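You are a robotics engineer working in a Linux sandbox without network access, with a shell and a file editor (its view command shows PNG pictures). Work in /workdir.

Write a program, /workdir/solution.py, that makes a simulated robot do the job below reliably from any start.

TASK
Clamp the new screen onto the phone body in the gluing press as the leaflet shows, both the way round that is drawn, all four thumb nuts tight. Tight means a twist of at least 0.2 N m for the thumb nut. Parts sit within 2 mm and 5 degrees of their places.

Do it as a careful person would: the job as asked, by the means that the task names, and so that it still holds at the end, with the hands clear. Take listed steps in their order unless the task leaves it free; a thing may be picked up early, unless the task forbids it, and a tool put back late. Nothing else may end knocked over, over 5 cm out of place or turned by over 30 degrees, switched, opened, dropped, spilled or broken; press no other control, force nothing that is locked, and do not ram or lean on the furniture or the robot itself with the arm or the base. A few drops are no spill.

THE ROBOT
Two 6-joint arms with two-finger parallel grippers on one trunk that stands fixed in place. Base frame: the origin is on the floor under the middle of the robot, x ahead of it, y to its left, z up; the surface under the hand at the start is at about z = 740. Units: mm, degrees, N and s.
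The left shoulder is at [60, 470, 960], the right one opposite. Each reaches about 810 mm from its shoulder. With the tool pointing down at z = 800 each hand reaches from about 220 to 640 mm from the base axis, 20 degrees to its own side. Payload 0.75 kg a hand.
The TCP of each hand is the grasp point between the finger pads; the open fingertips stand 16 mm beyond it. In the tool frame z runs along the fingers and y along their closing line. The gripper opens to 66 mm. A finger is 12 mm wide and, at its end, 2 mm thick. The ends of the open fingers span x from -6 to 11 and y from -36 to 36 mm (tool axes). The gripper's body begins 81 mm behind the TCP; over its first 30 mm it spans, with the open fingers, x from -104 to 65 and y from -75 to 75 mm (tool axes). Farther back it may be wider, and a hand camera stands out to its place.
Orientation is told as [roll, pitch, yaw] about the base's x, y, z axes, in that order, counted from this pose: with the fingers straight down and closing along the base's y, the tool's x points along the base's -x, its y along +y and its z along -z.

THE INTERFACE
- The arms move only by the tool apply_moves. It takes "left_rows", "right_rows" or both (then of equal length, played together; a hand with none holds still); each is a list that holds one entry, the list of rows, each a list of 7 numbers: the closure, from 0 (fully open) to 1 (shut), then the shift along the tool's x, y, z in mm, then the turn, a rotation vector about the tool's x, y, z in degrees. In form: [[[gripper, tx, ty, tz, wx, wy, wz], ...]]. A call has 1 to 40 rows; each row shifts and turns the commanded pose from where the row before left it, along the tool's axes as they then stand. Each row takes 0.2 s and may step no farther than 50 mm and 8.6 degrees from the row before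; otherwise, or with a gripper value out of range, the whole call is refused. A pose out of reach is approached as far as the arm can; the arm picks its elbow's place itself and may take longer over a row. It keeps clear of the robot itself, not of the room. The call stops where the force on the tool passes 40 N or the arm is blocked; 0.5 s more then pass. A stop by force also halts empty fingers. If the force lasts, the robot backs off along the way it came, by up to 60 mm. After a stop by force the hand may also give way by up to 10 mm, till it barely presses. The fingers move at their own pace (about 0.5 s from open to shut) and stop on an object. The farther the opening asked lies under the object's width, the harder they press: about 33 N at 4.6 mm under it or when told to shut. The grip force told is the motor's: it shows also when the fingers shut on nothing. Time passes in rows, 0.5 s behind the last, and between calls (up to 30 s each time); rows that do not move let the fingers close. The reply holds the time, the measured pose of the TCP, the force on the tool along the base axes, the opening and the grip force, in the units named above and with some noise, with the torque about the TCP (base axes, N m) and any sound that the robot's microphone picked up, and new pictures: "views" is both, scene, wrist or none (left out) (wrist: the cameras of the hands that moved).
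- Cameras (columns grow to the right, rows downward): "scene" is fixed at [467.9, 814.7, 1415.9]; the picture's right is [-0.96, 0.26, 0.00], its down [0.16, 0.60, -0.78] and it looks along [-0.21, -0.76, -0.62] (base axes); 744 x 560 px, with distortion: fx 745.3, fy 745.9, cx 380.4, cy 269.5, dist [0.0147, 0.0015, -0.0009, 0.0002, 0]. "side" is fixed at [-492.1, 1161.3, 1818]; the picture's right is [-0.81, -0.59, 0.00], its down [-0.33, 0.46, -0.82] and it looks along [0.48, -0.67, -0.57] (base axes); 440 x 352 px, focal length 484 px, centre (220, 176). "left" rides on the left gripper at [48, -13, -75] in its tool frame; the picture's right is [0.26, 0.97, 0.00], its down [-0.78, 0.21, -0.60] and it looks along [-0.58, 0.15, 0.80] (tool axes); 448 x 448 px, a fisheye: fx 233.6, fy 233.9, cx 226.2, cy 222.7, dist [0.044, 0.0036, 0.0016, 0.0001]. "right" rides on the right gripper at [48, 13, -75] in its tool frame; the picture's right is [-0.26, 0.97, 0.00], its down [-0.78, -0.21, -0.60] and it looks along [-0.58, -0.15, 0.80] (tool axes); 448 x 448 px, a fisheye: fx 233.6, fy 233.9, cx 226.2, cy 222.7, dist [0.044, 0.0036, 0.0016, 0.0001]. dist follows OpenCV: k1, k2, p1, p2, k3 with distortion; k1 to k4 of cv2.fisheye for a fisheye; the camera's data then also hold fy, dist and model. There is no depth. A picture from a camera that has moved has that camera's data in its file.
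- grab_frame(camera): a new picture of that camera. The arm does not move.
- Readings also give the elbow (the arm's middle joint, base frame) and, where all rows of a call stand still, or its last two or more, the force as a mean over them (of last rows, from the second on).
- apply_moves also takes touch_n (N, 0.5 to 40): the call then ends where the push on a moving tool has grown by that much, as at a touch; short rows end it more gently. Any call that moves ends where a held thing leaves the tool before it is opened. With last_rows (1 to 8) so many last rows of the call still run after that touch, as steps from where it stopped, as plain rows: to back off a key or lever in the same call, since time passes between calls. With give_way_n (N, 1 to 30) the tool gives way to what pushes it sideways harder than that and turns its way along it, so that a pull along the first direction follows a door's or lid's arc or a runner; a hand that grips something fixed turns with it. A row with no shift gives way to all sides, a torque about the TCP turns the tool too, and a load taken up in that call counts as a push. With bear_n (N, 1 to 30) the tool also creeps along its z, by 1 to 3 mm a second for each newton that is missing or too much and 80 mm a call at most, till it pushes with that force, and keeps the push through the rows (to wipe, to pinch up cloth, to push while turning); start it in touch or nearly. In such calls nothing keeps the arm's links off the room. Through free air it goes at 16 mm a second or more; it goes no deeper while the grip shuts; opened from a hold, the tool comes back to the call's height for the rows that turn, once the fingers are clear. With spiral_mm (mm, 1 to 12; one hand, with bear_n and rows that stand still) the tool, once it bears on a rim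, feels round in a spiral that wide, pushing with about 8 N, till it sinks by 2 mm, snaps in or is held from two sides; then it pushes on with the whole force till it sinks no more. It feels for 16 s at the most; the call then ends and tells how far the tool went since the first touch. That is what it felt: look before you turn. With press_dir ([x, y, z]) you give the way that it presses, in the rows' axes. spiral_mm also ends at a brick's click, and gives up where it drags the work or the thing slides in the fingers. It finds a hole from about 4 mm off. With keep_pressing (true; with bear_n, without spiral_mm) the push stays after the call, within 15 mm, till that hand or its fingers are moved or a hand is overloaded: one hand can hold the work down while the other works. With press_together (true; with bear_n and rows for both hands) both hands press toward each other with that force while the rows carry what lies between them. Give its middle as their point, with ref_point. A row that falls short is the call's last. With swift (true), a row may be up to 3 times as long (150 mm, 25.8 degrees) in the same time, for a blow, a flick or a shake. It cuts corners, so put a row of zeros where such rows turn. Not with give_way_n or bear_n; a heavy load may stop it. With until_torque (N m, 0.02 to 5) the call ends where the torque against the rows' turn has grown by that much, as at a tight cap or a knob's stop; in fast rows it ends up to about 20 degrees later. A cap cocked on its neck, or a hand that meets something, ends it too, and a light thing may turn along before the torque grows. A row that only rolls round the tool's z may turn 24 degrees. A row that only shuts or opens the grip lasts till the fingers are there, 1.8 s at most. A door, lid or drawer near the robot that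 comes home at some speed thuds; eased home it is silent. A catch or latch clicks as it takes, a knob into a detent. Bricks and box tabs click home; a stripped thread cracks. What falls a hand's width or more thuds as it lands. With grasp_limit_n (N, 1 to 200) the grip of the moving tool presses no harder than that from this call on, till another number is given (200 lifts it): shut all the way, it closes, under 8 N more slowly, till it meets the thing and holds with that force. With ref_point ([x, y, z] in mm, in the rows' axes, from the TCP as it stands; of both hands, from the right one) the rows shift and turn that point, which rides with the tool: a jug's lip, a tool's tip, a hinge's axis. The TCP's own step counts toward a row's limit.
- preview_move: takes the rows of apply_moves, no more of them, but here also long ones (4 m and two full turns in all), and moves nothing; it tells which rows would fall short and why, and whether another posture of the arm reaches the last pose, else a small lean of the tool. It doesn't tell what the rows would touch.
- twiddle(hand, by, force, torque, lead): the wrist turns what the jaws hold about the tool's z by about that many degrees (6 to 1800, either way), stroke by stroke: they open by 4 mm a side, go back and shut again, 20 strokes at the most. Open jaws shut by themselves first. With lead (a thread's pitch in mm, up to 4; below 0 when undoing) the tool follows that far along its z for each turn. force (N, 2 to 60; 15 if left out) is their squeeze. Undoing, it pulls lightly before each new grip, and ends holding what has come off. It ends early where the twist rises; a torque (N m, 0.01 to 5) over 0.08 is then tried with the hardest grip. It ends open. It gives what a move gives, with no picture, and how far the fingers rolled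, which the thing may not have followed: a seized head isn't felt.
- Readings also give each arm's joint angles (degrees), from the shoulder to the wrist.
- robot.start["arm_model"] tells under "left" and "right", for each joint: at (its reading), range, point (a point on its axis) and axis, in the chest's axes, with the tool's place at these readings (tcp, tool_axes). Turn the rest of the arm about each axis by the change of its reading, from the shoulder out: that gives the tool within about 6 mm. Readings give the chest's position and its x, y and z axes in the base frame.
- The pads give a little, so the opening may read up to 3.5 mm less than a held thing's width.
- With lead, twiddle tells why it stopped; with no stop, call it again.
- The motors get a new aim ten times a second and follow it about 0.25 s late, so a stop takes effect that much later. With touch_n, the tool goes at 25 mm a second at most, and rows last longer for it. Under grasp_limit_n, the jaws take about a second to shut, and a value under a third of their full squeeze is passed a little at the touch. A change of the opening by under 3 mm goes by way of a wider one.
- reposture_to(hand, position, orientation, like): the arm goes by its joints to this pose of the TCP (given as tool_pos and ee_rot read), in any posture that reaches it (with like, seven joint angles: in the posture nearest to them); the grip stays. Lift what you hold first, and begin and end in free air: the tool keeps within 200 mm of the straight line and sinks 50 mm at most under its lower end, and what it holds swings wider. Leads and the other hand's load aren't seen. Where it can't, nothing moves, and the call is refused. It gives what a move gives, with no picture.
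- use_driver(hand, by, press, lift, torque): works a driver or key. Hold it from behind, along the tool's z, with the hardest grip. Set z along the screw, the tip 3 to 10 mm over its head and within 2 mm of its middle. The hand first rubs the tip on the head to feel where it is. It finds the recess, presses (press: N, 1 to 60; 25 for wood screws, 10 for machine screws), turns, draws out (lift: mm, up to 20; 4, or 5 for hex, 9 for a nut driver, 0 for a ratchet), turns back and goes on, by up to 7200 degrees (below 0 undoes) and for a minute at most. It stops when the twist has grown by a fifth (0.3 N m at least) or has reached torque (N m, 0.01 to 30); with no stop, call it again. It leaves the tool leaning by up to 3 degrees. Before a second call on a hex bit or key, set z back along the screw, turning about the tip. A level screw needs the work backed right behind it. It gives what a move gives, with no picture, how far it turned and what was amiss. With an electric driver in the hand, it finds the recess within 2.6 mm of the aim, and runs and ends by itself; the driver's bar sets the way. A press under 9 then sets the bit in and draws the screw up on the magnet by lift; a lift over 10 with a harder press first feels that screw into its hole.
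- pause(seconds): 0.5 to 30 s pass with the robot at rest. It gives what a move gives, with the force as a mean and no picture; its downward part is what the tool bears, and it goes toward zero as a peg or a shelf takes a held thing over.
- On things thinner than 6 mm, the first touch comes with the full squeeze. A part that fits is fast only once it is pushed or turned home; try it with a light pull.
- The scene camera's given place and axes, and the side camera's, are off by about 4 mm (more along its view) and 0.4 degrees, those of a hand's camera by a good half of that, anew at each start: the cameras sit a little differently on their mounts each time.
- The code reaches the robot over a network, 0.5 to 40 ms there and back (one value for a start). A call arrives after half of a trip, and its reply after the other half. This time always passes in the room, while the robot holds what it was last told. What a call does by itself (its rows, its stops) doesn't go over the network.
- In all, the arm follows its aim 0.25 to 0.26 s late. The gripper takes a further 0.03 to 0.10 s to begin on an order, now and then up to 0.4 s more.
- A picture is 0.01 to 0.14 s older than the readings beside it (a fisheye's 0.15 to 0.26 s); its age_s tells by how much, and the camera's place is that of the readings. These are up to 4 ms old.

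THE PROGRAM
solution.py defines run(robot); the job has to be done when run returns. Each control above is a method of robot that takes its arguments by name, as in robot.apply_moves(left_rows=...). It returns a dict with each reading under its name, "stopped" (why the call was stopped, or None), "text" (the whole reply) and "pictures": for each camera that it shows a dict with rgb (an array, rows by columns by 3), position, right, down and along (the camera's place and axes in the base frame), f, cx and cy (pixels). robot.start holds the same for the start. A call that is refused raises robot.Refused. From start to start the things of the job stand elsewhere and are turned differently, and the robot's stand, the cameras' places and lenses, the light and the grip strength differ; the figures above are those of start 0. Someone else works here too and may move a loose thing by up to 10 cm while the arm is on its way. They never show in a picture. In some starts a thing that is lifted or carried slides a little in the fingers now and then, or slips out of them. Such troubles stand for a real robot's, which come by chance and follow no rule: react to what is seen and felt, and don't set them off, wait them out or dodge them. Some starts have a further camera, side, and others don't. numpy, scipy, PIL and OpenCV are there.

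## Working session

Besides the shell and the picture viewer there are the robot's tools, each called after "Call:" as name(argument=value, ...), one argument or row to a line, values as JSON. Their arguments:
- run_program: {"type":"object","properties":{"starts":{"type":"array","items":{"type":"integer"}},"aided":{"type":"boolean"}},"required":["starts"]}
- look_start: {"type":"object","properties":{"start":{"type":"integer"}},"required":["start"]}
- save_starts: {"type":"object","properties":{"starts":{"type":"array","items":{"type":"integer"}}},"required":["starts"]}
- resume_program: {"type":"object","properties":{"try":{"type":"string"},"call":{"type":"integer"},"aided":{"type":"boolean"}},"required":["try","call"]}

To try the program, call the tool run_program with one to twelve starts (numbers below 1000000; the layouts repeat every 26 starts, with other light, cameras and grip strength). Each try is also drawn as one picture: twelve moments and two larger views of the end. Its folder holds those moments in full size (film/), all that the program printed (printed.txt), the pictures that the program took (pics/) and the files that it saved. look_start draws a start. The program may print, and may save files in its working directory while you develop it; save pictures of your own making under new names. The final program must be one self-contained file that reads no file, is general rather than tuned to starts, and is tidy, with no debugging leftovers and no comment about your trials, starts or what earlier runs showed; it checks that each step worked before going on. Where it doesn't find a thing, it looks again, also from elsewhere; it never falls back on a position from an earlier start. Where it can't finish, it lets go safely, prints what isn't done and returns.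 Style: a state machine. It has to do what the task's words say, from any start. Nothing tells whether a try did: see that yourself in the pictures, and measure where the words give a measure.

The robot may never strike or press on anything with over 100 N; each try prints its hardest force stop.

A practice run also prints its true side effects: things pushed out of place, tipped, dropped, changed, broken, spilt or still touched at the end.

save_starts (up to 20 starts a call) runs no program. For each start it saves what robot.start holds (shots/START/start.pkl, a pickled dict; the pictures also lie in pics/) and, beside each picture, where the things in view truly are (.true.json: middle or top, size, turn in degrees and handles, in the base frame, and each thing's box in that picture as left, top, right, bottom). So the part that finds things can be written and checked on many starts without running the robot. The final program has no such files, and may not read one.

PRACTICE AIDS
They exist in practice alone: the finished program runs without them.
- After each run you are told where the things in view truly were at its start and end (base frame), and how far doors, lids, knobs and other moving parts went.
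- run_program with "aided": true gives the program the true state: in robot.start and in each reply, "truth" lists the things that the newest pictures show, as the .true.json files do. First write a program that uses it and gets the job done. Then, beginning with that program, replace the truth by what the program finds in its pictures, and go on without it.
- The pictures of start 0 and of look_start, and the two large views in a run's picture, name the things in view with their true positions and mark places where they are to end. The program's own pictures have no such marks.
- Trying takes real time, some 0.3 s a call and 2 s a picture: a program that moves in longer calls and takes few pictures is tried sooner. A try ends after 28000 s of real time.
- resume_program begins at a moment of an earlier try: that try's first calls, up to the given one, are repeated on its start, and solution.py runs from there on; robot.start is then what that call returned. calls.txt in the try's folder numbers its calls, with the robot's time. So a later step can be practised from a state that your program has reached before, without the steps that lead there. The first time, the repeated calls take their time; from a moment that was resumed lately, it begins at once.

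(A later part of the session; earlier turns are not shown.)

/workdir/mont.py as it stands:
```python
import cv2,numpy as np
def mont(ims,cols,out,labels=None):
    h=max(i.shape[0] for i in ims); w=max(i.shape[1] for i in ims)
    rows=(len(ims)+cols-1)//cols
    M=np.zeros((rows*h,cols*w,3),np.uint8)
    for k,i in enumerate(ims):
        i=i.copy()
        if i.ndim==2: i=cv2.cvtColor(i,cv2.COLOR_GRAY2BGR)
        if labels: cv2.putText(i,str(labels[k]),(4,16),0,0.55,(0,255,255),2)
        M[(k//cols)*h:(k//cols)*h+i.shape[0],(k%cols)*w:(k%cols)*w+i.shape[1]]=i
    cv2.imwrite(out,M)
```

```bash
cd /workdir; cat src/e_kinds.py src/h_plan.py
```

```text
# ---------------------------------------------------------------- the things of the job

@dataclass(eq=False)
class Kind:
    """A kind of thing: its looks, the coloured patch that gives it away, and how it is gripped."""
    name: str
    shapes: tuple
    tint: str
    area: tuple             # the patch's least and greatest area
    period: float           # the turn after which the thing looks the same; 0 if it is round
    rest: float             # the likeliest height of its underside
    gate: float = 0.0       # the height in the press at which it meets what guides it
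    grips: tuple = ()       # x, y and the tool's yaw (degrees) in the thing's frame, the width, and a cost
    band: tuple = (0, 0)    # the heights on the thing between which the fingertips hold it
    squeeze: float = 200.0  # the hardest that the fingers may press it (N)
    pieces: list = None
    patch: list = None

    def __post_init__(self):
        self.pieces = self.pieces or [piece for shape in self.shapes for piece in shape.pieces]
        self.patch = self.patch or self.pieces
        self.corners = np.vstack(self.pieces)
        self.mark = np.vstack(self.patch).mean(0)
        self.radius = np.hypot(*self.corners[:, :2].T).max()
        self.small = bool(self.radius < 30)

    def __call__(self, eye):
        return Edges.join([shape(eye) for shape in self.shapes])

    def perch(self, T):
        """How far the origin of a thing that has toppled over lies above what it rests on."""
        return T[2, 3] - carry(T, self.corners)[:, 2].min() if T[2, 2] < 0.5 else 0.0

    def alike(self):
        """The turns that leave the thing as it was."""
        return [pose(rz(a)) for a in np.arange(0, 2 * np.pi - 0.01, self.period or 15 * DEG)]


def arrow(tip, foot, half, z):
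    return np.array([(tip, 0, z), (foot, -half, z), (foot, half, z)], float)


def across(width, spots=(0, -14, 14, -26, 26)):
    return tuple((x, 0, yaw, width, abs(x) / 7) for x in spots for yaw in (0, 180))


def all_round(width, diagonal=0):
    """Grips of a round thing; the diagonal ones cost more if it rests on a square post."""
    return tuple((0, 0, yaw, width, diagonal * (20 < yaw % 90 < 70)) for yaw in range(0, 360, 15))


QUARTERS = ((1, 1), (-1, 1), (-1, -1), (1, -1))
STUDS = [(92.0 * sx, 34.3 * sy) for sx, sy in QUARTERS]
BASE_TOP, PIN_TOP, BLOCK_TOP, STUD_TOP = 14.0, 22.5, 30.8, 54.7
POSTS = [prism(ring(r, BASE_TOP, 8, stud), top - BASE_TOP) for stud in STUDS for r, top in ((6.5, 34), (4, STUD_TOP))]
STUD_ENDS = [prism(ring(4, 46, 8, stud), STUD_TOP - 46) for stud in STUDS]
NUT_WIDTH, PITCH = 26.5, 1.25
ASKEW = 8.0     # the cost of a grip that turns the thing as it closes, and so serves only to draw it out
BASE_ARROW, SCREEN_ARROW = arrow(-106.6, -84, 13.25, BASE_TOP), arrow(-46.7, -30.1, 10.05, 3)
BASE_RIM, BASE_MARK = drawn(oblong(220, 110, BASE_TOP), 2.5, (0, 0.6, 0)), drawn(BASE_ARROW, 1.5, (0, 0.15, 0))
LEG = np.array([(x, y, z) for x, z in ((0, 0), (13.1, 0), (13.1, 16.8), (1.7, 16.8), (0, 14.6)) for y in (-16, 13.1)])
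BOARD = oblong(31.9, 46.9, 8, centre=(-41.3, 0))
HANDLE = prism(oblong(68, 15, 8), 23.5)
WASHER_RIM, WASHER_HOLE = drawn(ring(10, 3.8, 32), 2, (-0.25, 0.3, -0.1)), drawn(ring(4.4, 3.8, 16), 2, (0.25, -0.3, 0.1))

PRESS = Kind(
    "press", (flat(BASE_RIM, BASE_MARK),), "orange", (60, 520), 2 * np.pi, TABLE,
    pieces=[prism(oblong(220, 110, 0), BASE_TOP)] + POSTS, patch=[BASE_ARROW])
BLOCK = Kind(
    "corner block", (Shape([LEG, LEG[:, [1, 0, 2]]], 1.2, (0.5, 0, 0),
                           [drawn(ring(2.7, 16.8, 12, hole), 2, (0.6, 0, 0)) for hole in ((8, -8), (-8, 8))]),),
    "black", (330, 1700), 2 * np.pi, 744, PIN_TOP, band=(4, 16.8),
    grips=tuple((x, y, yaw + flip + skew, width, ASKEW * (skew != 0))
                for skew in (0, -15, 15) for flip in (0, 180) for x, y, yaw, width in (
        (6.55, -1.45, 0, 29.1), (-1.45, 6.55, 90, 29.1), (6.55, -10, 90, 13.1), (-10, 6.55, 0, 13.1))))
PAD = Kind(
    "silicone pad", (Shape([prism(oblong(126.4, 58.3, 0, 3.5), 5)], 2.5, (0, 0.1, -0.05)),),
    "red", (3000, 11000), np.pi, 751, BLOCK_TOP, across(58), (0.5, 5))
BODY = Kind(
    "phone body", (Shape([prism(oblong(126.8, 58.4, 0, 5), 8)], 2.5, (0, 0.12, -0.1),
                         [drawn(BOARD, 2.5, (0, -0.15, 0)), drawn(oblong(60.5, 45.1, 8, centre=(9.05, 0)), 2.5, (0.4, 0, 0)),
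                          drawn(oblong(13.8, 46.9, 8, centre=(50.4, 0)), 2.5, (0.4, 0, 0))]),),
    "green", (500, 2000), 2 * np.pi, 751, BLOCK_TOP, across(58), (1.5, 8), patch=[BOARD])
SCREEN = Kind(
    "screen", (Shape([prism(oblong(126, 58.1, 0, 5.5), 3)], 2.5, (-0.2, 0, 0),
                     [drawn(oblong(98.9, 52.3, 3, centre=(0.8, 0)), 2.5, (0.15, 0, 0)),
                      drawn(SCREEN_ARROW, 1.5, (-0.2, 0.05, 0))]),),
    "orange", (60, 350), 2 * np.pi, 751, BLOCK_TOP, across(58), (-0.7, 3), patch=[SCREEN_ARROW])
PLATE = Kind(
    "pressure plate", (Shape([prism(oblong(212, 94, 0), 8)], 3, (0.3, -1.0, 0),
                             [drawn(ring(4.6, 8, 10, stud), 3, (-0.3, 1.0, 0)) for stud in STUDS]),
                       Shape([HANDLE], 2, (0.3, 0, 0))),
    "black", (750, 4500), np.pi, 741, STUD_TOP, across(15, (0,)), (13, 31.5), patch=[HANDLE])
WASHER = Kind(
    "washer", (flat(WASHER_RIM, WASHER_HOLE),),
    "white", (150, 520), 0, 749, STUD_TOP, all_round(20, 3), (0, 3.8), 14, pieces=[prism(ring(10, 0), 3.8)])
NUT = Kind(
    "thumb nut", (Shape([prism(ring(13.25, 6), 8.2), prism(ring(7.3, 0, 16), 6)], 1.7, (0, 0.1, -0.1),
                        [drawn(ring(4.3, z, 16), 2, (0.3, 0, 0)) for z in (0, 14.2)]),),
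    "brass", (280, 1100), 0, 743, STUD_TOP, all_round(NUT_WIDTH), (3.5, 14.2))
PARTS = (BLOCK, PAD, BODY, SCREEN, PLATE, WASHER, NUT)

# A tipped washer's side is as bright as its face, so that its whole outline shows.
TIPPED_WASHER = replace(WASHER, shapes=(Shape([prism(ring(10, 0, 32), 3.8)], 2, (-0.2, 0.3, -0.1), [WASHER_HOLE]),))
TIPPED = 20 * DEG


def washer_in_shade(eye):
    """All of a washer's edges that show; between the fingers it may be lighter or darker than its ground."""
    rim, hole = (edges.moved(pose(p=(0, 0, -3.8)), 0) for edges in (WASHER_RIM, WASHER_HOLE))
    sight = hole.point + (eye - hole.point) * 3.8 / eye[2]
    return Edges.join([WASHER_RIM, WASHER_HOLE, rim[((eye - rim.point) * rim.outward).sum(1) > 15],
                       hole[np.hypot(*sight[:, :2].T) < 3.9]]).moved(np.eye(4), (0.35, 0.45, 0.2))


@dataclass(eq=False)
class Thing:
    """A loose part in the room's frame, or a part's place in the press's frame."""
    kind: Kind
    pose: np.ndarray
    merit: float = 0.0
    fallen: bool = False        # it may lie askew, and higher than usual
    misplaced: bool = False     # it is in the press, and was seen not to sit right

    @property
    def footing(self):
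        return self.pose[2, 3] - self.kind.perch(self.pose)


# The leaflet's steps, each with its places in the press, whose arrow points along -x.
STEPS = (
    [Thing(BLOCK, pose(rz(k * np.pi / 2), (63.4 * sx, 29.4 * sy, BASE_TOP))) for k, (sx, sy) in enumerate(QUARTERS)],
    [Thing(PAD, pose(p=(0, 0, BASE_TOP)))],
    [Thing(BODY, pose(p=(0, 0, 19)))],
    [Thing(SCREEN, pose(p=(0, 0, 27)))],
    [Thing(PAD, pose(p=(0, 0, 30)))],
    [Thing(PLATE, pose(p=(0, 0, 35)))],
    [Thing(WASHER, pose(p=(*stud, 43))) for stud in STUDS],
    [Thing(NUT, pose(p=(*stud, 47))) for stud in STUDS],
)


def plate_over_base(eye):
    """The plate's far top edges, where they show against the base."""
    rim = drawn(oblong(212, 94, 8), 4, (0, -0.8, 0))
    behind = rim.point + (rim.point - eye) * 29 / (eye[2] - 8)
    return rim[(np.abs(behind[:, :2]) < (108, 53)).all(1) & (((eye - rim.point) * rim.outward).sum(1) < 0)]


# What shows well of the parts once the plate is on.
UNDER_GLASS = {
    PAD: [flat(drawn(oblong(126.4, 58.3, 5), 4, (0, 0.45, 0)))],
    PLATE: [plate_over_base, Shape([HANDLE], 3, (0.3, 0, 0))],
    WASHER: [Shape(WASHER.pieces, 3, (-0.1, 0.3, -0.25))],
}


def assembly(placed, glass, eye):
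    """The press as seen from eye with these parts in it, and with the plate over it at the pose glass, or None."""
    solids = [(None, planes_of(post)) for post in POSTS]
    solids += [(t, planes_of(carry(t.pose, piece))) for t in placed for piece in (t.kind.patch if t.kind is PLATE else t.kind.pieces)]
    parts = [(None, BASE_RIM), (None, BASE_MARK)]
    if glass is None:
        parts += [(t, BLOCK(carry(inv(t.pose), eye))[::2].moved(t.pose)) for t in placed if t.kind is BLOCK]
    else:
        bare, dimmed = (crossing(planes_of(carry(glass, PLATE.pieces[0])), BASE_RIM.point, eye, margin) for margin in (1.5, -1.5))
        parts = [(None, BASE_RIM[bare < 0]), (None, BASE_RIM[dimmed > 0].moved(np.eye(4), (0, 1.2, 0))),
                 (None, BASE_MARK.moved(np.eye(4), (0, 0.35, 0)))]
        for t in placed:
            parts += [(t, shape(carry(inv(t.pose), eye)).moved(t.pose)) for shape in UNDER_GLASS.get(t.kind, ())]
    return replace(PRESS, shapes=(flat(*(part[np.all([crossing(planes, part.point, eye, 1.0) < 3.5 for t, planes in solids
                                                      if t is None or t is not owner], 0)] for owner, part in parts)),))


# ---------------------------------------------------------------- choosing grasps and ways

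NEVER = 1000.0
NOTCH = 7.5 * DEG
LEANS = np.array([0] + [sign * lean for lean in (7, 14, 21, 27, 33, 39, 45, 57, 69, 135) for sign in (1, -1)]) * DEG
FORK, BEHIND = 12, 16   # to push a flat part, the fingers open as for this width and come down so far behind its end
STEEP = 50 * DEG    # a grasp that leans more suits only a nut, to draw it out or to right it


def slab(xs, ys, zs, gap=9):
    axes = [np.linspace(lo, hi, int((hi - lo) / gap) + 2) for lo, hi in (xs, ys)]
    return np.array(list(itertools.product(*axes, zs)))


def wireframe(pieces, gap):
    """Points along all the edges of convex pieces."""
    return np.vstack([Shape([piece], gap, 0).edges.point for piece in pieces] + list(pieces))


FINGER = np.vstack([wireframe(FINGER_PIECES[:1], 5), wireframe(FINGER_PIECES[1:], 12)])
PALM = np.vstack([slab((-22, 22), (-75, 75), (-78,)), slab((-104, 0), (-28, 28), (-81,)), slab((0, 68), (-32, 32), (-72,)),
                  slab((-125, 70), (-30, 30), (-125,), 30), slab((-22, 22), (-75, 75), (-105,), 25),
                  ring(55, -160, 12), ring(55, -200, 12)])


def hand_points(opening):
    return np.vstack([(FINGER + (0, opening / 2, 0)) * (1, s, 1) for s in (1, -1)] + [PALM])


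def gape(width):
    """How far the fingers open round a thing of this width."""
    return min(width + 13, WIDE)


def clearance(heights, poses, points):
    """For each pose, the least height of these points over the map."""
    p = points @ poses[:, :3, :3].transpose(0, 2, 1) + poses[:, None, :3, 3]
    spots = cells(p)
    return (p[..., 2] - heights[spots[..., 1], spots[..., 0]]).min(1)


@functools.lru_cache(None)
def grasps(kind):
    """The tool's pose in the thing's frame for each grip and lean, and the widths."""
    low, high = kind.band
    poses = []
    for (x, y, yaw, *_), lean in itertools.product(kind.grips, LEANS):
        sin, cos = np.abs([np.sin(lean), np.cos(lean)])
        depth = ((high - low) / 2 - (1 if kind is WASHER else 5) * sin) / cos if cos > np.cos(STEEP) else 5
        R = rz(yaw * DEG) @ ry(lean) @ DOWN
        poses.append(pose(R, (x, y, (low + high) / 2) - R @ (TIP - (1.5 * (kind is NUT), 0, depth))))
    return np.array(poses), np.repeat([grip[3] for grip in kind.grips], len(LEANS))


class Planner:
    """Judges tool poses against the arms' reach, a map of heights, and the poses where an arm came to grief."""

    def __init__(self, world, heights, mishaps):
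        self.world, self.mishaps = world, mishaps
        self.tight, self.roomy = grown(heights, 1), grown(heights, 4)

    def cost(self, side, poses, widths, floor, give=0):
        """What speaks against each of these tool poses: lean, stretch, joints near their ends and lack of room.

        As a last resort, the hand may use up so much (give) of the map's margins.
        """
        cost = np.full(len(poses), np.inf)
        q = joints(side, poses) - self.world.error[side][:6]
        far = stretch(side, poses)
        able = ((far < REACH) & (np.abs(q / DEG - (0, 0, 90, 0, 65, 0)) < (170, 69.5, 85, 100, 53, 165)).all(1)
                & (-poses[:, 2, 2] > np.cos(STEEP)) & ((poses[:, 2, :3] @ PALM.T).min(1) + poses[:, 2, 3] > TABLE))
        for width in np.unique(widths[able]):
            k = np.flatnonzero(able & (widths == width))
            points = hand_points(gape(width))
            tight, roomy = (clearance(np.where(h > floor + 1, h, 0), poses[k], points) for h in (self.tight, self.roomy))
            cramped = np.where(tight < 1 - give, np.inf, (tight < 1) * (25 - 3 * tight) + 1.5 * np.clip(1 - roomy / 10, 0, 1))
            cost[k] = (cramped + (lean_of(poses[k]) / (20 * DEG)) ** 2 + (q[k, 5] / (200 * DEG)) ** 2
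                       + np.clip((far[k] - REACH + 20) / 12, 0, 2) ** 2)
        for T in self.mishaps[side]:
            cost += 2 * ((np.hypot(*(poses[:, :2, 3] - T[:2, 3]).T) < 25) & (np.abs(poses[:, :3, :3] - T[:3, :3]).max((1, 2)) < 0.35))
        return cost + np.clip((q[:, [1, 2, 4]] / DEG - (64.5, 128, 25)) / (1.5, 5, -2), 0, None).sum(1)

    def floor(self, kind, T):
        """The height of what a thing at T rests on."""
        low, (column, row) = carry(T, kind.corners)[:, 2].min(), cells(T[:3, 3])
        return self.tight[row, column] if low < self.tight[row, column] < low + 8 else low

    def reaches(self, kind, T, give=0):
        """The cost of the tool's pose in each grasp of a thing at T, for each arm."""
        poses, widths = grasps(kind)
        return np.array([self.cost(side, T @ poses, widths, self.floor(kind, T), give) for side in HANDS])

    def takes(self, kind, T):
        """The cost of each grasp for picking up a thing at T."""
        steep = np.where(np.abs(LEANS) < STEEP, 0, 3 if kind is NUT else np.inf)
        return self.reaches(kind, T, 6) + np.add.outer([grip[4] for grip in kind.grips], steep).ravel()

    def puts(self, kind, T):
        """The cost of each grasp for setting a thing down at T, turned as suits best."""
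        if kind.period:
            return np.min([self.reaches(kind, T @ A) for A in kind.alike()], axis=0)
        costs = self.reaches(kind, T).reshape(2, -1, len(LEANS))
        cramped = 8 / np.maximum(np.isfinite(costs).sum(1), 1) * (kind is NUT)
        return np.tile(costs.min(1) + cramped, len(kind.grips))

    def best_hold(self, side, kind, T, hold, width):
        """The tool pose that sets a held thing down at T, and its cost."""
        poses = np.array([T @ A @ inv(hold) for A in kind.alike()])
        cost = self.cost(side, poses, np.full(len(poses), width), self.floor(kind, T))
        return poses[cost.argmin()], cost.min()

    def best_shove(self, kind, T):
        """The cost, arm, first tool pose and shift of the push that best frees a thing at T; none goes to the table's edge."""
        poses, floor = grasps(kind)[0][:2 * len(LEANS)], self.floor(kind, T)
        T, nose = pose(rz(yaw_of(T)), (*T[:2, 3], floor)), kind.corners[:, 0].max()
        ways = [(np.inf, None, None, None)]
        for length in (-95, -70, -45, 45, 70, 95):
            push = length * T[:3, 0]
            path = np.array([shifted(T, part * push) for part in np.linspace(0, 1, 5)])
            if unit(push)[0] > -0.35 and clearance(self.tight, path, slab((-nose, nose), (-12, 12), (2,))).min() > 0:
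                behind = pose(p=(-np.sign(length) * (nose + BEHIND), 0, 0)) @ poses
                after = self.takes(kind, path[-1]).min() + abs(length) / 25
                for side in HANDS:
                    costs = np.max([self.cost(side, S @ behind, np.full(len(poses), FORK), floor) for S in path], 0)
                    ways.append((costs.min() + after, side, T @ behind[costs.argmin()], push))
        return min(ways, key=lambda way: way[0])

    def stroke(self, side, T, hold):
        """The longest run of tool poses that turns a nut at T clockwise, each a notch on from the last."""
        poses = np.array([T @ pose(rz(-a)) @ inv(hold) for a in np.arange(0, 2 * np.pi - 0.01, NOTCH)])
        able = np.isfinite(self.cost(side, poses, np.full(len(poses), NUT_WIDTH), TABLE + 47))
        able, poses = (np.roll(v, -joints(side, poses)[:, 5].argmin(), 0) for v in (able, poses))
        runs = [list(run) for ok, run in itertools.groupby(range(len(poses)), able.__getitem__) if ok]
        return poses[max(runs, key=len, default=[])]

    def best_stroke(self, T, at_work):
        """The arm and hold that turn a nut at T farthest for their lean, and that stroke; the arm at work is preferred."""
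        holds = [inv(grasp) for grasp in grasps(NUT)[0][:(np.abs(LEANS) < STEEP).sum()]]
        return max(((side, hold, self.stroke(side, T, hold)) for side in HANDS for hold in holds),
                   key=lambda way: (len(way[2]) - 1) * (1.2 if way[0] == at_work else 1) / (1 + (lean_of(way[1]) / (25 * DEG)) ** 2))

    def route(self, side, start, goal, points, via=()):
        """Poses that lead up, across (via these spots) and down to the goal with these points of the tool in the clear."""
        for z in np.arange(min(start[2, 3], goal[2, 3]), 1000, 6):
            a, b = (within_reach(side, shifted(T, max(0, z - T[2, 3]) * UP), REACH + 3) for T in (start, goal))
            middle = way(side, a, b, 2)[0]
            bends = [pose(middle[:3, :3], (*spot, middle[2, 3])) for spot in via]
            across = [T for ends in zip([a] + bends, bends + [b]) for T in way(side, *ends, 24)]
            if clearance(self.roomy, np.array([a, *across]), points).min() > 12:
                break
        return [a] * int(a[2, 3] > start[2, 3] + 1) + bends + [b] * int(b[2, 3] > goal[2, 3] + 1) + [goal]
```

```bash
cd /workdir; cat src/f_find.py; cat t124.py; cat exp_shove.py
```

```text
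# ---------------------------------------------------------------- what is on the table

# Colours as lightness in per cent of the table's, and as the two tints less the table's.
TINTS = {
    "black": lambda L, a, b: L < 55,
    "brass": lambda L, a, b: (b > 34) & (a < -16) & (a > -75),
    "white": lambda L, a, b: (L > 108) & (np.abs(b + 2) < 13) & (a < -8) & (a > -28),
    "red": lambda L, a, b: (a < -60) & (b < 35),
    "orange": lambda L, a, b: (a < -55) & (b > 38),
    "green": lambda L, a, b: (a > 26) & (b > 12),
}
RAISED = (0, 1, 16, 32, 48)     # how much higher than usual a fallen thing may lie
CELL, CORNER, CELLS = 2.0, np.array([100.0, -700.0]), (700, 450)
LEAFLET_WIDTH, TABLE_DEPTH = 416.0, 190.0
STAND_FRONT, STAND_TOP = 195.0, 825.0


def tinted(view, kind):
    """Masks of the kind's colour; a second one tells black things from their shadows, or finds white ones in shade."""
    L, a, b = view.tints
    masks = [TINTS[kind.tint](L, a, b)]
    if kind.tint == "black":
        masks.append(L < 42)
    elif kind.tint == "white":
        ground = cv2.medianBlur(np.clip(L, 0, 255).astype(np.uint8), 51)
        masks.append((L > 1.2 * ground) & (np.abs(b - 3) < 16) & (a < 0) & (a > -28))
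    return masks


def cells(points):
    """The column and row of each point in a map of the table."""
    return np.clip(np.round((points[..., :2] - CORNER) / CELL), 0, (CELLS[1] - 1, CELLS[0] - 1)).astype(np.int32)


@dataclass
class Find:
    """A thing seen in a picture: the guess that the fit began from, and how its colour fills and surrounds it."""
    thing: Thing
    guess: np.ndarray
    doubt: np.ndarray
    fit: Fit
    inside: float
    around: float


class Leaflet:
    """A tent card behind the work; its frame is at the middle of its foot, with x pointing back."""

    def __init__(self, slope, aside):
        self.slope, self.aside = slope, aside
        self.pose, self.sightings = None, []
        sheet, raised = oblong(330, LEAFLET_WIDTH, 0, centre=(165, 0)), pose(ry(-slope))
        edges = drawn(sheet, 8, (-0.15, 0.35, 0.2))
        self.corners, self.model = carry(raised, sheet), flat(edges[edges.point[:, 0] < 270].moved(raised))

    def sight(self, view, camera, work):
        """Look for it behind this point; its pose is the median of all sightings."""
        guess = pose(p=(work[0] + 85, work[1] + self.aside, TABLE))
        X0 = inv(camera) @ guess
        X = view.search(self.model, [X0 @ pose(rz(a * DEG)) for a in (-2, 0, 2)], lattice(90, 4))
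        fit = view.fit(self.model, X0, spread(50, 50, 1.5, 0.4, 0.4, 1.5), X)
        if fit.share > 0.55 and fit.count > 30 and np.linalg.eigvalsh(fit.info[:2, :2])[0] > 0.5:
            T = camera @ fit.X
            self.sightings.append((*T[:2, 3], yaw_of(T)))
        x, y, yaw = np.median(self.sightings or [(*guess[:2, 3], 0)], axis=0)
        self.pose = pose(rz(yaw), (x, y, TABLE))


class Bench:
    """The loose parts, the parts that are in the press, and the leaflets that stand behind them."""

    def __init__(self, world):
        self.world = world
        self.loose, self.placed = [], {}
        self.table_colour, self.calibrated = {}, {}
        self.leaflets = Leaflet(62.8 * DEG, 0), Leaflet(60 * DEG, -560)
        self.backdrop = np.full(CELLS, TABLE - 5, np.float32)

    @property
    def press(self):
        return self.world.pose["press"]

    def see(self, view):
        """Ready a picture for use: leave out the fingers, and measure its colours against the table's."""
        side = view.side
        if not self.calibrated.get(side) and view.opening > WIDE - 3:
            self.calibrated[side] = self.world.calibrate(view)
        view = view.without(inv(self.world.mount[side]), fingers(view.opening))
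        if side not in self.table_colour:
            ground, usable, _ = self.ground(view, TABLE)
            colour = view.colour[usable & (np.abs(ground[..., 0] - 430) < 180)]
            green = (colour[:, 0] > 30) & (np.abs(colour[:, 1] - 18) < 12) & (np.abs(colour[:, 2] - 9) < 14)
            self.table_colour[side] = np.median(colour[green], axis=0)
        L, a, b = self.table_colour[side]
        view.tints = 100 * view.colour[..., 0] / L, view.colour[..., 1] - a, view.colour[..., 2] - b
        return view

    def ground(self, view, z):
        """Where each pixel's ray meets this height, whether it does so steeply enough, and the area it covers."""
        camera = self.world.camera(view)
        rays = view.rays() @ camera[:3, :3].T
        steep, height = np.maximum(-rays[..., 2], 0.05), camera[2, 3] - z
        return (camera[:3, 3] + rays * (height / steep)[..., None], (view.free > 0) & (steep > 0.4),
                (height / view.lens["f"]) ** 2 / steep ** 3)

    def chart(self, view, work):
        """Take in where the leaflets stand behind this point of the table, and map their heights."""
        camera = self.world.camera(view)
        row, column = np.indices(CELLS)
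        ground = np.dstack([CORNER + CELL * np.dstack([column, row]), np.full(CELLS, TABLE)])
        self.backdrop = np.full(CELLS, TABLE - 5, np.float32)
        for leaflet in self.leaflets:
            leaflet.sight(view, camera, work)
            depth, lane, _ = np.moveaxis(carry(inv(leaflet.pose), ground), -1, 0)
            under = (depth > 0) & ((np.abs(lane) < LEAFLET_WIDTH / 2) | (depth > TABLE_DEPTH))
            self.backdrop[under] = np.maximum(self.backdrop, TABLE + depth * np.tan(leaflet.slope))[under]

    def heights(self, but=()):
        """A map of how high everything stands, with small margins; but lists loose things and places to leave out."""
        heights = grown(self.backdrop, 1)
        heights[:, :cells(np.array([STAND_FRONT, 0]))[0]] = STAND_TOP
        standing = ([(PRESS, self.press)] + [(t.kind, self.press @ t.pose) for place, t in self.placed.items() if place not in but]
                    + [(t.kind, t.pose) for t in self.loose if t not in but])
        pieces = [carry(T, piece) for kind, T in standing for piece in kind.pieces]
        things = np.zeros(CELLS, np.float32)
        for piece in sorted(pieces, key=lambda piece: piece[:, 2].max()):
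            cv2.fillConvexPoly(things, cv2.convexHull(cells(piece)), float(piece[:, 2].max()))
        return np.maximum(heights, things)

    @staticmethod
    def patch_match(view, kind, X):
        """How well the kind's colour fills its patch at this pose, and how far it runs on round the patch."""
        patch = view.outline(X, kind.patch)
        inside, around = grown(patch, -1) & view.free, (grown(patch, 5) - grown(patch, 2)) & view.free
        if not inside.any() or not around.any():
            return 0.0, 0.0
        return max(((mask[inside > 0].mean(), mask[around > 0].mean()) for mask in tinted(view, kind)),
                   key=lambda match: match[0] - match[1])

    def examine(self, view, kind, mark, reach, rest, fallen=False):
        """A find of a thing whose patch lies within reach of this point of the room; a fallen one may lie askew."""
        back = inv(self.world.camera(view))
        about = lambda R, point: pose(R, point - R @ kind.mark)
        gap = max(3, 300 / kind.radius) * DEG
        turns = np.arange(0, kind.period or gap, gap)
        X = view.search(kind, [back @ about(rz(a), mark) for a in turns], lattice(reach, 2.5))
        T = inv(back) @ X
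        mark, R = carry(T, kind.mark), T[:3, :3]
        ray = (mark - inv(back)[:3, 3]) / (mark[2] - inv(back)[2, 3])
        level = [back @ about(R @ rz(a * gap), mark + ray * dz) for a in ((-0.7, 0, 0.7) if kind.period else (0,))
                 for dz in ((-5, 0, 5) if kind.small else (-14, -7, 0, 7, 14))]
        X = view.search(kind, level, lattice(3, 1.5))
        T, doubt, fit = self.weigh(view, kind, X, rest, 0.7)
        model, least, reach = (TIPPED_WASHER, TIPPED, 7.5) if kind is WASHER else (kind, 7 * DEG, 3) if kind.small else (kind, 0, 6)
        tilted = lambda *leans: [back @ about(turn(lean * DEG * axis) @ R, mark) for axis in ring(1, 0, 12) for lean in leans]
        askew, shifts, to_beat = [], lattice(reach, 1.5), fit.share + 0.12
        if kind.small and fit.share < (0.9 if np.linalg.norm(X[:3, 3]) < 220 else 0.65 * (kind is NUT or fallen)):
            askew = [(tilted(*{NUT: (43, 25), WASHER: (45, 30)}.get(kind, (15, 32) if fallen else (15,))), shifts)]
            if kind is NUT:
                askew += [(starts, lattice(7.5, 1.5, np.arange(-9, 10, 1.5))) for starts in (tilted(90), tilted(180)[:1])]
        elif fallen and not kind.small:
            askew = [([X @ motion(np.array([0, 0, dz, roll * DEG, pitch * DEG, yaw * DEG])) for dz, roll, pitch, yaw
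                       in itertools.product((-6, 0, 6), (-10, 0, 10), (-10, -5, 0, 5, 10), (-3, 0, 3))], shifts)]
        for starts, shifts in askew:
            other = self.weigh(view, model, view.search(model, starts, shifts), rest, 10)
            if other[2].share > to_beat and (inv(back) @ other[2].X)[2, 2] <= np.cos(least):
                T, doubt, fit = other
                to_beat = fit.share + 0.05
        inside, around = self.patch_match(view, kind, fit.X)
        trace(view, "find", kind, fit, inside - around)  # DEV
        merit = fit.share + inside - around - np.linalg.norm(fit.X[:3, 3]) / 1000
        return Find(Thing(kind, inv(back) @ fit.X, merit, fallen), T, doubt, fit, inside, around)

    def weigh(self, view, kind, X, rest, lean):
        """Fit a thing from this start, knowing only about how high it rests and how far it may lean."""
        T = self.world.camera(view) @ X
        T[2, 3] = rest + kind.perch(T)
        doubt = spread(15, 15, 0.2, 0.1, 0.1, 6) if kind is PRESS else spread(15, 15, 5, lean, lean, 6 if kind.period else 0.01)
        self.world.suppose("thing", T, doubt)
        X0, S, _ = self.world.expect(view, "thing")
        return T, doubt, view.fit(kind, X0, S, X, (4, 3, 2, 2) if lean < 1 or kind.small else (7, 5, 4, 3, 2, 2))

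    def find(self, view, kind, raised=0, near=None):
        """The things of this kind that the view shows, the clearest first; fallen ones are sought raised by so much.

        Round the pose near, they are also sought by their edges alone.
        """
        rest = kind.rest + raised
        ground, usable, area = self.ground(view, rest + kind.mark[2])
        marks, finds = [], []
        for mask in tinted(view, kind):
            count, label = cv2.connectedComponents((mask & usable).astype(np.uint8))
            total = np.bincount(label.ravel(), area.ravel(), count)
            marks += [np.average(ground[label == k], 0, area[label == k])
                      for k in np.flatnonzero((total[1:] > kind.area[0]) & (total[1:] < kind.area[1])) + 1]
        marks = [(mark, 18 if kind in (PAD, PLATE) else 5) for mark in marks]
        if near is not None:
            marks.append((np.r_[near[:2, 3], rest + kind.mark[2]], 40))
        for mark, reach in marks:
            known = any(np.hypot(*(carry(find.thing.pose, kind.mark) - mark)[:2]) < 15 for find in finds)
            if 180 < mark[0] < 800 and abs(mark[1]) < 600 and not known:
                find = self.examine(view, kind, mark, reach, rest, raised > 0)
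                share, match = find.fit.share, find.inside - find.around
                if find.fit.count > 20 and (share > 0.55 and match > 0.5 and share + match > 1.3
                                            or near is not None and share > 0.7 and match > 0.2):
                    finds.append(find)
        return sorted(finds, key=lambda find: -find.thing.merit)

    def locate(self, view, thing):
        """A find of a listed thing from close by, or None."""
        kind = thing.kind
        find = self.examine(view, kind, carry(thing.pose, kind.mark), 23, max(thing.footing, kind.rest), thing.fallen)
        share = find.fit.share
        sure = share + find.inside > 1.35 or share > (0.8 if kind.small else 0.65)
        finds = [find] if find.fit.count > 30 and share > 0.55 and sure else []
        if not finds or share < 0.75:
            finds += [find for find in self.find(view, kind) if apart(find.thing.pose, thing.pose) < 28 + 0.3 * kind.radius]
        return max(finds, key=lambda find: find.thing.merit, default=None)

    def adopt(self, view, slot, find):
        """Follow this find from now on."""
        self.world.suppose(slot, find.guess, find.doubt)
        self.world.absorb(view, slot, find.fit)

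    def gather(self, view, kinds, raised=(0,), near=None, close=False):
        """List the things that the view shows, if they rest on something; tells whether any was new.

        With near, only things round that pose count; from close by, they are also sought by their edges alone.
        """
        known, back = len(self.loose), inv(self.world.camera(view))
        for leaflet in self.leaflets:
            view = view.without(back @ leaflet.pose, [leaflet.corners], 1)
        fitted = [carry(t.pose, piece) for t in self.placed.values() if t.kind in {WASHER, NUT} & set(kinds)
                  for piece in t.kind.pieces]
        view = view.without(back @ self.press, fitted + STUD_ENDS * (WASHER in kinds), 1)
        heights = self.heights(but=[thing for thing in self.loose if thing.kind in kinds])
        for kind, by in itertools.product(kinds, raised):
            for find in self.find(view, kind, by, near if close else None):
                column, row = cells(find.thing.pose[:3, 3])
                under, around = (heights[max(row - r, 0):row + r + 1, max(column - r, 0):column + r + 1]
                                 for r in (3, int(kind.radius / CELL)))
                rests = np.percentile(under, 25) - 8 < find.thing.footing < (around.max() + 20 if by else np.inf)
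                if rests and (near is None or apart(find.thing.pose, near) < 160):
                    self.enter(find.thing)
        return len(self.loose) > known

    def enter(self, thing):
        """List a loose part, unless it is listed from a better picture or lies in the press."""
        kind, placed = thing.kind, list(self.placed.values())
        if any(t.kind is kind and apart(self.press @ t.pose, thing.pose) < 1.3 * kind.radius
               for t in placed if kind.small or t is placed[-1]):
            return
        same = [t for t in self.loose if t.kind is kind and apart(t.pose, thing.pose) < 0.5 * kind.radius + 22]
        thing.pose[2, 3] += max(kind.rest - 2 - thing.footing, 0)
        if all(t.merit < thing.merit for t in same):
            self.loose = [t for t in self.loose if t not in same] + [thing]

    def overlaps(self, thing):
        """Whether a small thing lies within a large one's outline, and so may only be a part of that."""
        return thing.kind.small and any((np.abs(inv(t.pose) @ thing.pose[:, 3])[:2] < t.kind.corners.max(0)[:2]).all()
                                        for t in self.loose if not t.kind.small)

    def follow(self, view, slot, kind, strays=(0, 4)):
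        """Look for a thing where it is expected, then as if it had strayed by so many mm, and take in what is seen.

        Gives the share of its edges that showed, or 0 if they were too few.
        """
        X0, known, _ = self.world.expect(view, slot)
        best = needed = None
        for stray in strays:
            doubt = spread(stray, stray, 0, 0, 0, 0.5 * stray * (kind.period > 0))
            S = known + doubt
            reach = np.clip(3 * np.sqrt(S[0, 0] + S[1, 1]), 4, 18 + 2 * stray * (not kind.small))
            swing = min(3 * np.sqrt(S[5, 5]), 12 * DEG) * (kind.period > 0)
            n, lift = int(swing * kind.radius / 2), min(reach / 3, 4)
            starts = [X0 @ pose(rz(swing * k / max(n, 1))) for k in range(-n, n + 1)]
            X = view.search(kind, starts, lattice(reach, max(1.5, reach / 18), (-lift, 0, lift)))
            fit = view.fit(kind, X0, S, X, (4, 3, 2, 2))
            if slot == "press":
                wide = view.fit(kind, X0, S, fit.X, (16, 12, 8, 6, 4, 3, 2, 2))
                fit = wide if wide.count > 1.06 * fit.count else fit
            if best is None or fit.count > 1.15 * best.count + 10 * (slot == "press"):
                best, needed = fit, doubt
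            if best.share > (0.6 if slot == "press" else 0.7):
                break
        trace(view, "follow", kind, best, motion_of(inv(X0) @ best.X))  # DEV
        share, count = (0.35, 35) if slot == "press" else (0.55, 20)
        if best.share < share or best.count < count:
            return 0.0
        self.world.doubt(slot, needed)
        self.world.absorb(view, slot, best)
        return best.share
exec(open('fw.py').read())
r='026_start93';L=log(r)
for n in (667,673,769,784,789,795,810,815,817,832):
    J=job_at(r,n-1,'approach',L);s=list(L[n]['pictures'])[0];J.arm=J.arms[s];J.arm.take(unpack(L[n]));v=J.see();B=J.bench
    t0=time.time();f=B.locate(v,J.plan.thing)
    if not f: print(n,None);continue
    T=f.thing.pose;print(n,s,T[:3,3].round(1),T[:3,2],'%.2f %d %.2f %.2f  %.1fs'%(f.fit.share,f.fit.count,f.inside,f.around,time.time()-t0),end=' ')
    th=J.plan.thing;th.pose=T;p=J.best_plan(th);G=T@p.grasp
    print(p.side,'cost %.1f grasp %.0f room %.0f'%(p.cost,np.arccos(-p.grasp[2,2])/DEG,lean_of(G)/DEG),'place' if p.place else 'spot', 'y_z %.2f'%G[2,1])
    if n==667:
        J.plan=p;J.arm=J.arms[p.side];J.hold=inv(p.grasp);h=J.righted();print('   righted',J.hold[:3,2],h[:3,2],(inv(h)@J.hold)[:3,3])
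for n in (663,664,665,668,669,670,671,674,675,676,677,678):
    J=job_at(r,n-1,'seek',L);s=list(L[n]['pictures'])[0];J.arm=J.arms[s];J.arm.take(unpack(L[n]));v=J.see();J.see_press(v);B=J.bench;B.loose=[]
    t0=time.time();B.gather(v,[NUT],RAISED,J.lost.pose,n in(663,664,668,669,674,675))
    print(n,[(t.pose[:3,3].round(),t.pose[:3,2].round(1),round(float(t.merit),2)) for t in B.loose],'%.1fs'%(time.time()-t0))

_done = {}
_grasp, _choose = Job.grasp, Job.choose


def open_places(self):
    return next((left for step in STEPS[1:] for left in [[p for p in step if p not in self.bench.placed]] if left), [])


def drop(self):
    kind, P = self.plan.thing.kind, self.planner()
    side = -np.sign(self.bench.press[0, 1])
    ways = []
    for x in (-50, 50):
        T = self.bench.press @ pose(p=(x, side * (55 + 29.2 + 2.5), 19))
        goal, c = P.best_hold(self.arm.side, kind, T, self.hold, 58)
        ways.append((c + x / 100, x, goal))
    c, x, goal = min(ways, key=lambda w: w[0])
    print("drop", kind.name, c, x)
    self.travel(shifted(goal, 25 * UP), look=True)
    self.see_press(self.see_hold())
    self.arm.move(shifted(goal, 6 * UP), speed=60)
    self.arm.aim(goal, self.hold[:3, 3], 1.0, 1.5, 1.0)
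    self.arm.lower(goal, self.hold[:3, 3])
    self.lost = Thing(kind, self.arm.tool @ self.hold)
    self.let_go(58)
    return self.seek


def grasp(self):
    nxt = _grasp(self)
    kind = self.plan.thing.kind
    if kind not in _done and kind in (PAD, SCREEN):
        _done[kind] = 1
        return self.drop
    return nxt


def choose(self):
    return self.finish if len(self.bench.placed) == 3 else _choose(self)


Job.grasp, Job.choose, Job.drop, Job.open_places = grasp, choose, drop, open_places
```

```bash
cd /workdir; cat fw.py; cat dev.py; cat st.py seg.py; ls runs | tail -30
```

```text
import glob,pickle,sys,time,os
for _f in sorted(glob.glob('/workdir/src/[a-z]_*.py')): exec(compile(open(_f).read(),_f,'exec'))
from mont import mont
np.set_printoptions(precision=2,suppress=True,linewidth=180)
def draw(v,sc=2,crop=None,gam=.7):
    im=(255*(v.lens['rgb'][:,:,::-1]/255.)**gam).astype(np.uint8)
    im=cv2.resize(im,None,fx=sc,fy=sc,interpolation=cv2.INTER_CUBIC)
    uv,ok=v.debug[:2]
    for u,a in zip(uv,ok): cv2.circle(im,tuple(((u+.5)*sc*16-8).astype(int)),14,(0,255,0) if a else (0,0,255),-1,cv2.LINE_AA,4)
    if crop:
        c=((uv.min(0)+uv.max(0))/2*sc).astype(int);r=int(crop*sc)
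        im=cv2.copyMakeBorder(im,r,r,r,r,0)[c[1]:c[1]+2*r,c[0]:c[0]+2*r]
    return im
def rect(v,X,z,x0,x1,y0,y1,s,gam=.8):
    xs,ys=np.meshgrid(np.arange(x0,x1,1/s),np.arange(y1,y0,-1/s))
    uv=v.project(carry(X,np.stack([xs,ys,xs*0+z],-1)))
    im=View.sample(np.ascontiguousarray(v.lens['rgb'][:,:,::-1]),uv,cv2.INTER_CUBIC)
    return (255*(im/255.)**gam).astype(np.uint8)
def note(*a,**k): pass
def keep(*a,**k): pass
def stream(p):
    out=[]
    for q in sorted(glob.glob(p+'*')):
        with open(q,'rb') as f:
            while True:
                try: out.append(pickle.load(f))
                except (EOFError,pickle.UnpicklingError): break
    return out
def unpack(o):
    for p in o['pictures'].values():
        if 'rgb' not in p: p['rgb']=cv2.imdecode(p['png'],1)
    return o
def log(run): return stream(glob.glob(f'/workdir/runs/{run}')[0]+'/log.pkl')
TRACE=[]
def trace(view,tag,kind,fit,extra=None): TRACE.append((tag,kind.name,fit.share,fit.count,extra,getattr(fit,'debug',(np.zeros((0,2)),[]))[:2]))
def overlay(rgb,marks,sc=1.4):
    im=cv2.resize((255*(rgb[:,:,::-1]/255.)**.7).astype(np.uint8),None,fx=sc,fy=sc,interpolation=cv2.INTER_CUBIC)
    for uv,ok,txt in marks:
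        for u,a in zip(uv,ok): cv2.circle(im,tuple(((u+.5)*sc*16-8).astype(int)),10,(0,255,0) if a else (0,0,255),-1,cv2.LINE_AA,4)
        if len(uv): cv2.putText(im,txt,tuple(np.maximum(uv.min(0)*sc,(0,12)).astype(int)),0,.42,(255,0,255),1,cv2.LINE_AA)
    return im
NAME={'corner block':BLOCK,'silicone pad':PAD,'phone body':BODY,'new screen':SCREEN,'pressure plate':PLATE,'nylon washer':WASHER,'thumb nut':NUT,'press base':PRESS}
def mapimg(B):
    H=B.heights();im=np.dstack([H*0,np.clip((H-740)*2,0,255),H*0]).astype(np.uint8)
    for t in B.loose: cv2.putText(im,t.kind.name.split()[-1][:2]+'%.1f'%t.merit,cells(t.pose[:3,3]).tolist(),0,.35,(255,255,255))
    return im[100:620,30:400]
import io,zlib,base64
_ALL_STEPS=STEPS
_src=open('/workdir/dev.py').read()
exec(_src[_src.index('def _named'):_src.index('def snapshot')]+_src[_src.index('def thaw'):_src.index('def restore')])
class _R: pass
def snaps(run): return stream(glob.glob(f'/workdir/runs/{run}')[0]+'/snap.pkl')
def job_at(run,n,state=None,L=None):
    L=L or log(run);S=[s for s in snaps(run) if s[0]<=n and state in (None,s[1])][-1]
    r=_R();r.start=unpack(L[0]);J=Job(r);thaw(J,S[2]);return J


# ======== development hooks
import pickle, time, os
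np.set_printoptions(precision=2, suppress=True, linewidth=200)
_DEV = {"n": 0, "clock": 0.0, "t0": time.process_time()}


def _part(name):
    k = 0
    while os.path.exists(name + (str(k) if k else "")) and os.path.getsize(name + (str(k) if k else "")) > 30e6:
        k += 1
    return name + (str(k) if k else "")


def note(*a, detail=False, show=False):
    s = "%d %.0fs " % (_DEV["n"], _DEV["clock"]) + " ".join("%.2f" % x if isinstance(x, float) else str(x) for x in a)
    with open("notes.txt", "a") as f:
        f.write(s + "\n")
    if show:
        print(s)


def keep(tag, **data):
    with open("keep.pkl", "ab") as f:
        pickle.dump((tag, _DEV["n"], data), f)


def trace(view, tag, kind, fit, extra=None):
    if tag != "find":
        note("   " + tag, kind.name, "%.2f" % fit.share, fit.count, extra / [1, 1, 1, DEG, DEG, DEG])
    keep("trace", what=tag, kind=kind.name, side=view.side, share=fit.share, count=fit.count, extra=extra, X=fit.X,
         marks=getattr(fit, "debug", (np.zeros((0, 2)), []))[:2])


import io, zlib, base64


def _named():
    named = {"kind " + k.name: k for k in PARTS + (PRESS,)}
    named.update({"place %d %d" % (i, j): p for i, step in enumerate(_ALL_STEPS) for j, p in enumerate(step)})
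    named.update({"class " + c.__name__: c for c in (World, Bench, Arm, Thing, Plan, Leaflet)})
    return named


def snapshot(job, state):
    note("STATE", state.__name__)
    ids = {id(v): k for k, v in _named().items()}
    ids[id(job.arms["left"].robot)] = "robot"

    class P(pickle.Pickler):
        def persistent_id(self, o):
            if isinstance(o, dict) and "pictures" in o and "text" in o:
                return "reply"
            if getattr(o, "__name__", "") == "<lambda>":
                return "lambda"
            return ids.get(id(o))
    f = io.BytesIO()
    P(f).dump(vars(job))
    with open(_part("snap.pkl"), "ab") as g:
        pickle.dump((_DEV["n"], state.__name__, zlib.compress(f.getvalue())), g)


def thaw(job, blob):
    named = dict(_named(), **{"lambda": None}, robot=job.arms["left"].robot, reply=job.arms["left"].robot.start)

    class U(pickle.Unpickler):
        def persistent_load(self, k):
            return named[k]
    vars(job).update(U(io.BytesIO(zlib.decompress(blob))).load())


def restore(job):
    pass


class Logged:
    def __init__(self, robot):
        self._r = robot
        self.start = robot.start
        self.Refused = robot.Refused
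        self._log("start", {}, robot.start)

    def _log(self, name, kw, o):
        d = {k: v for k, v in o.items() if k != "pictures"}
        d["pictures"] = {k: dict({a: b for a, b in p.items() if a != "rgb"}, png=cv2.imencode(".png", p["rgb"])[1]) for k, p in o["pictures"].items()}
        d["call"] = (name, kw)
        _DEV["clock"] = o.get("clock", _DEV["clock"])
        with open(_part("log.pkl"), "ab") as f:
            pickle.dump(d, f)

    def __getattr__(self, name):
        def call(**kw):
            o = getattr(self._r, name)(**kw)
            _DEV["n"] += 1
            self._log(name, kw, o)
            return o
        return call


_run = run


def run(robot):
    try:
        _run(Logged(robot))
    finally:
        print("cpu %.0f s" % (time.process_time() - _DEV["t0"]))
# stat.py RUNGLOB: one line per carry
import re,glob,sys
for f in sorted(glob.glob('/workdir/runs/%s/notes.txt'%sys.argv[1])):
    out=[];cur=None;t0=0
    for l in open(f):
        w=l.split();t=int(w[1][:-1])
        if w[2]=='plan': kind=re.match(r'[a-z ]+',' '.join(w[3:])).group().split()[-1][:3];side='L' if ' left ' in l else 'R';lean=re.search(r'lean (\d+)',l).group(1)
        if w[2]=='STATE':
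            s=w[3]
            if s=='grasp': out.append('\n' *0+' | %d %s%s%s:'%(int(w[0]),kind,side,lean))
            elif s in('lay_down','seek','survey','recover','seek_press','screw','tighten','drag'): out.append(' '+s.upper()[:6]+('@%s'%w[0] if s not in('lay_down',) else ''))
        elif w[2]=='feel': out.append('f')
        elif w[2]=='not' : out.append('X')
        elif w[2]=='seated': out.append('v')
        elif w[2]=='first': out.append('s')
        elif w[2]=='TROUBLE': out.append(' !'+' '.join(w[4:9]))
    print(f.split('/')[-2],'%ds'%t,''.join(out));print()
# seg.py run a b: compact notes
import sys,glob,re
for arg in sys.argv[1:]:
    run,a,b=arg.split(':')
    if '_' not in run: run=sorted(glob.glob('runs/*_start'+run))[-1][5:]
    print('==',arg)
    for l in open(f'runs/{run}/notes.txt'):
        n=int(l.split()[0])
        if int(a)<=n<=int(b):
            l=re.sub(r'^(\d+) \d+s +',r'\1 ',l.rstrip());l=re.sub(r'(\d\.\d)\d',r'\1',l) if not re.search('hold|follow|check|tighten|turned',l) else l
            print(re.sub(r' +',' ',l).replace('[ ','[').replace(' ]',']')[:150])
023_start14
023_start2
023_start39
024_start11
024_start6
024_start9
025_start60
025_start61
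025_start62
025_start63
025_start64
025_start65
025_start66
025_start67
025_start68
025_start69
025_start70
025_start71
026_start72
026_start74
026_start75
026_start76
026_start77
026_start78
026_start79
026_start84
026_start88
026_start92
026_start93
026_start96
```

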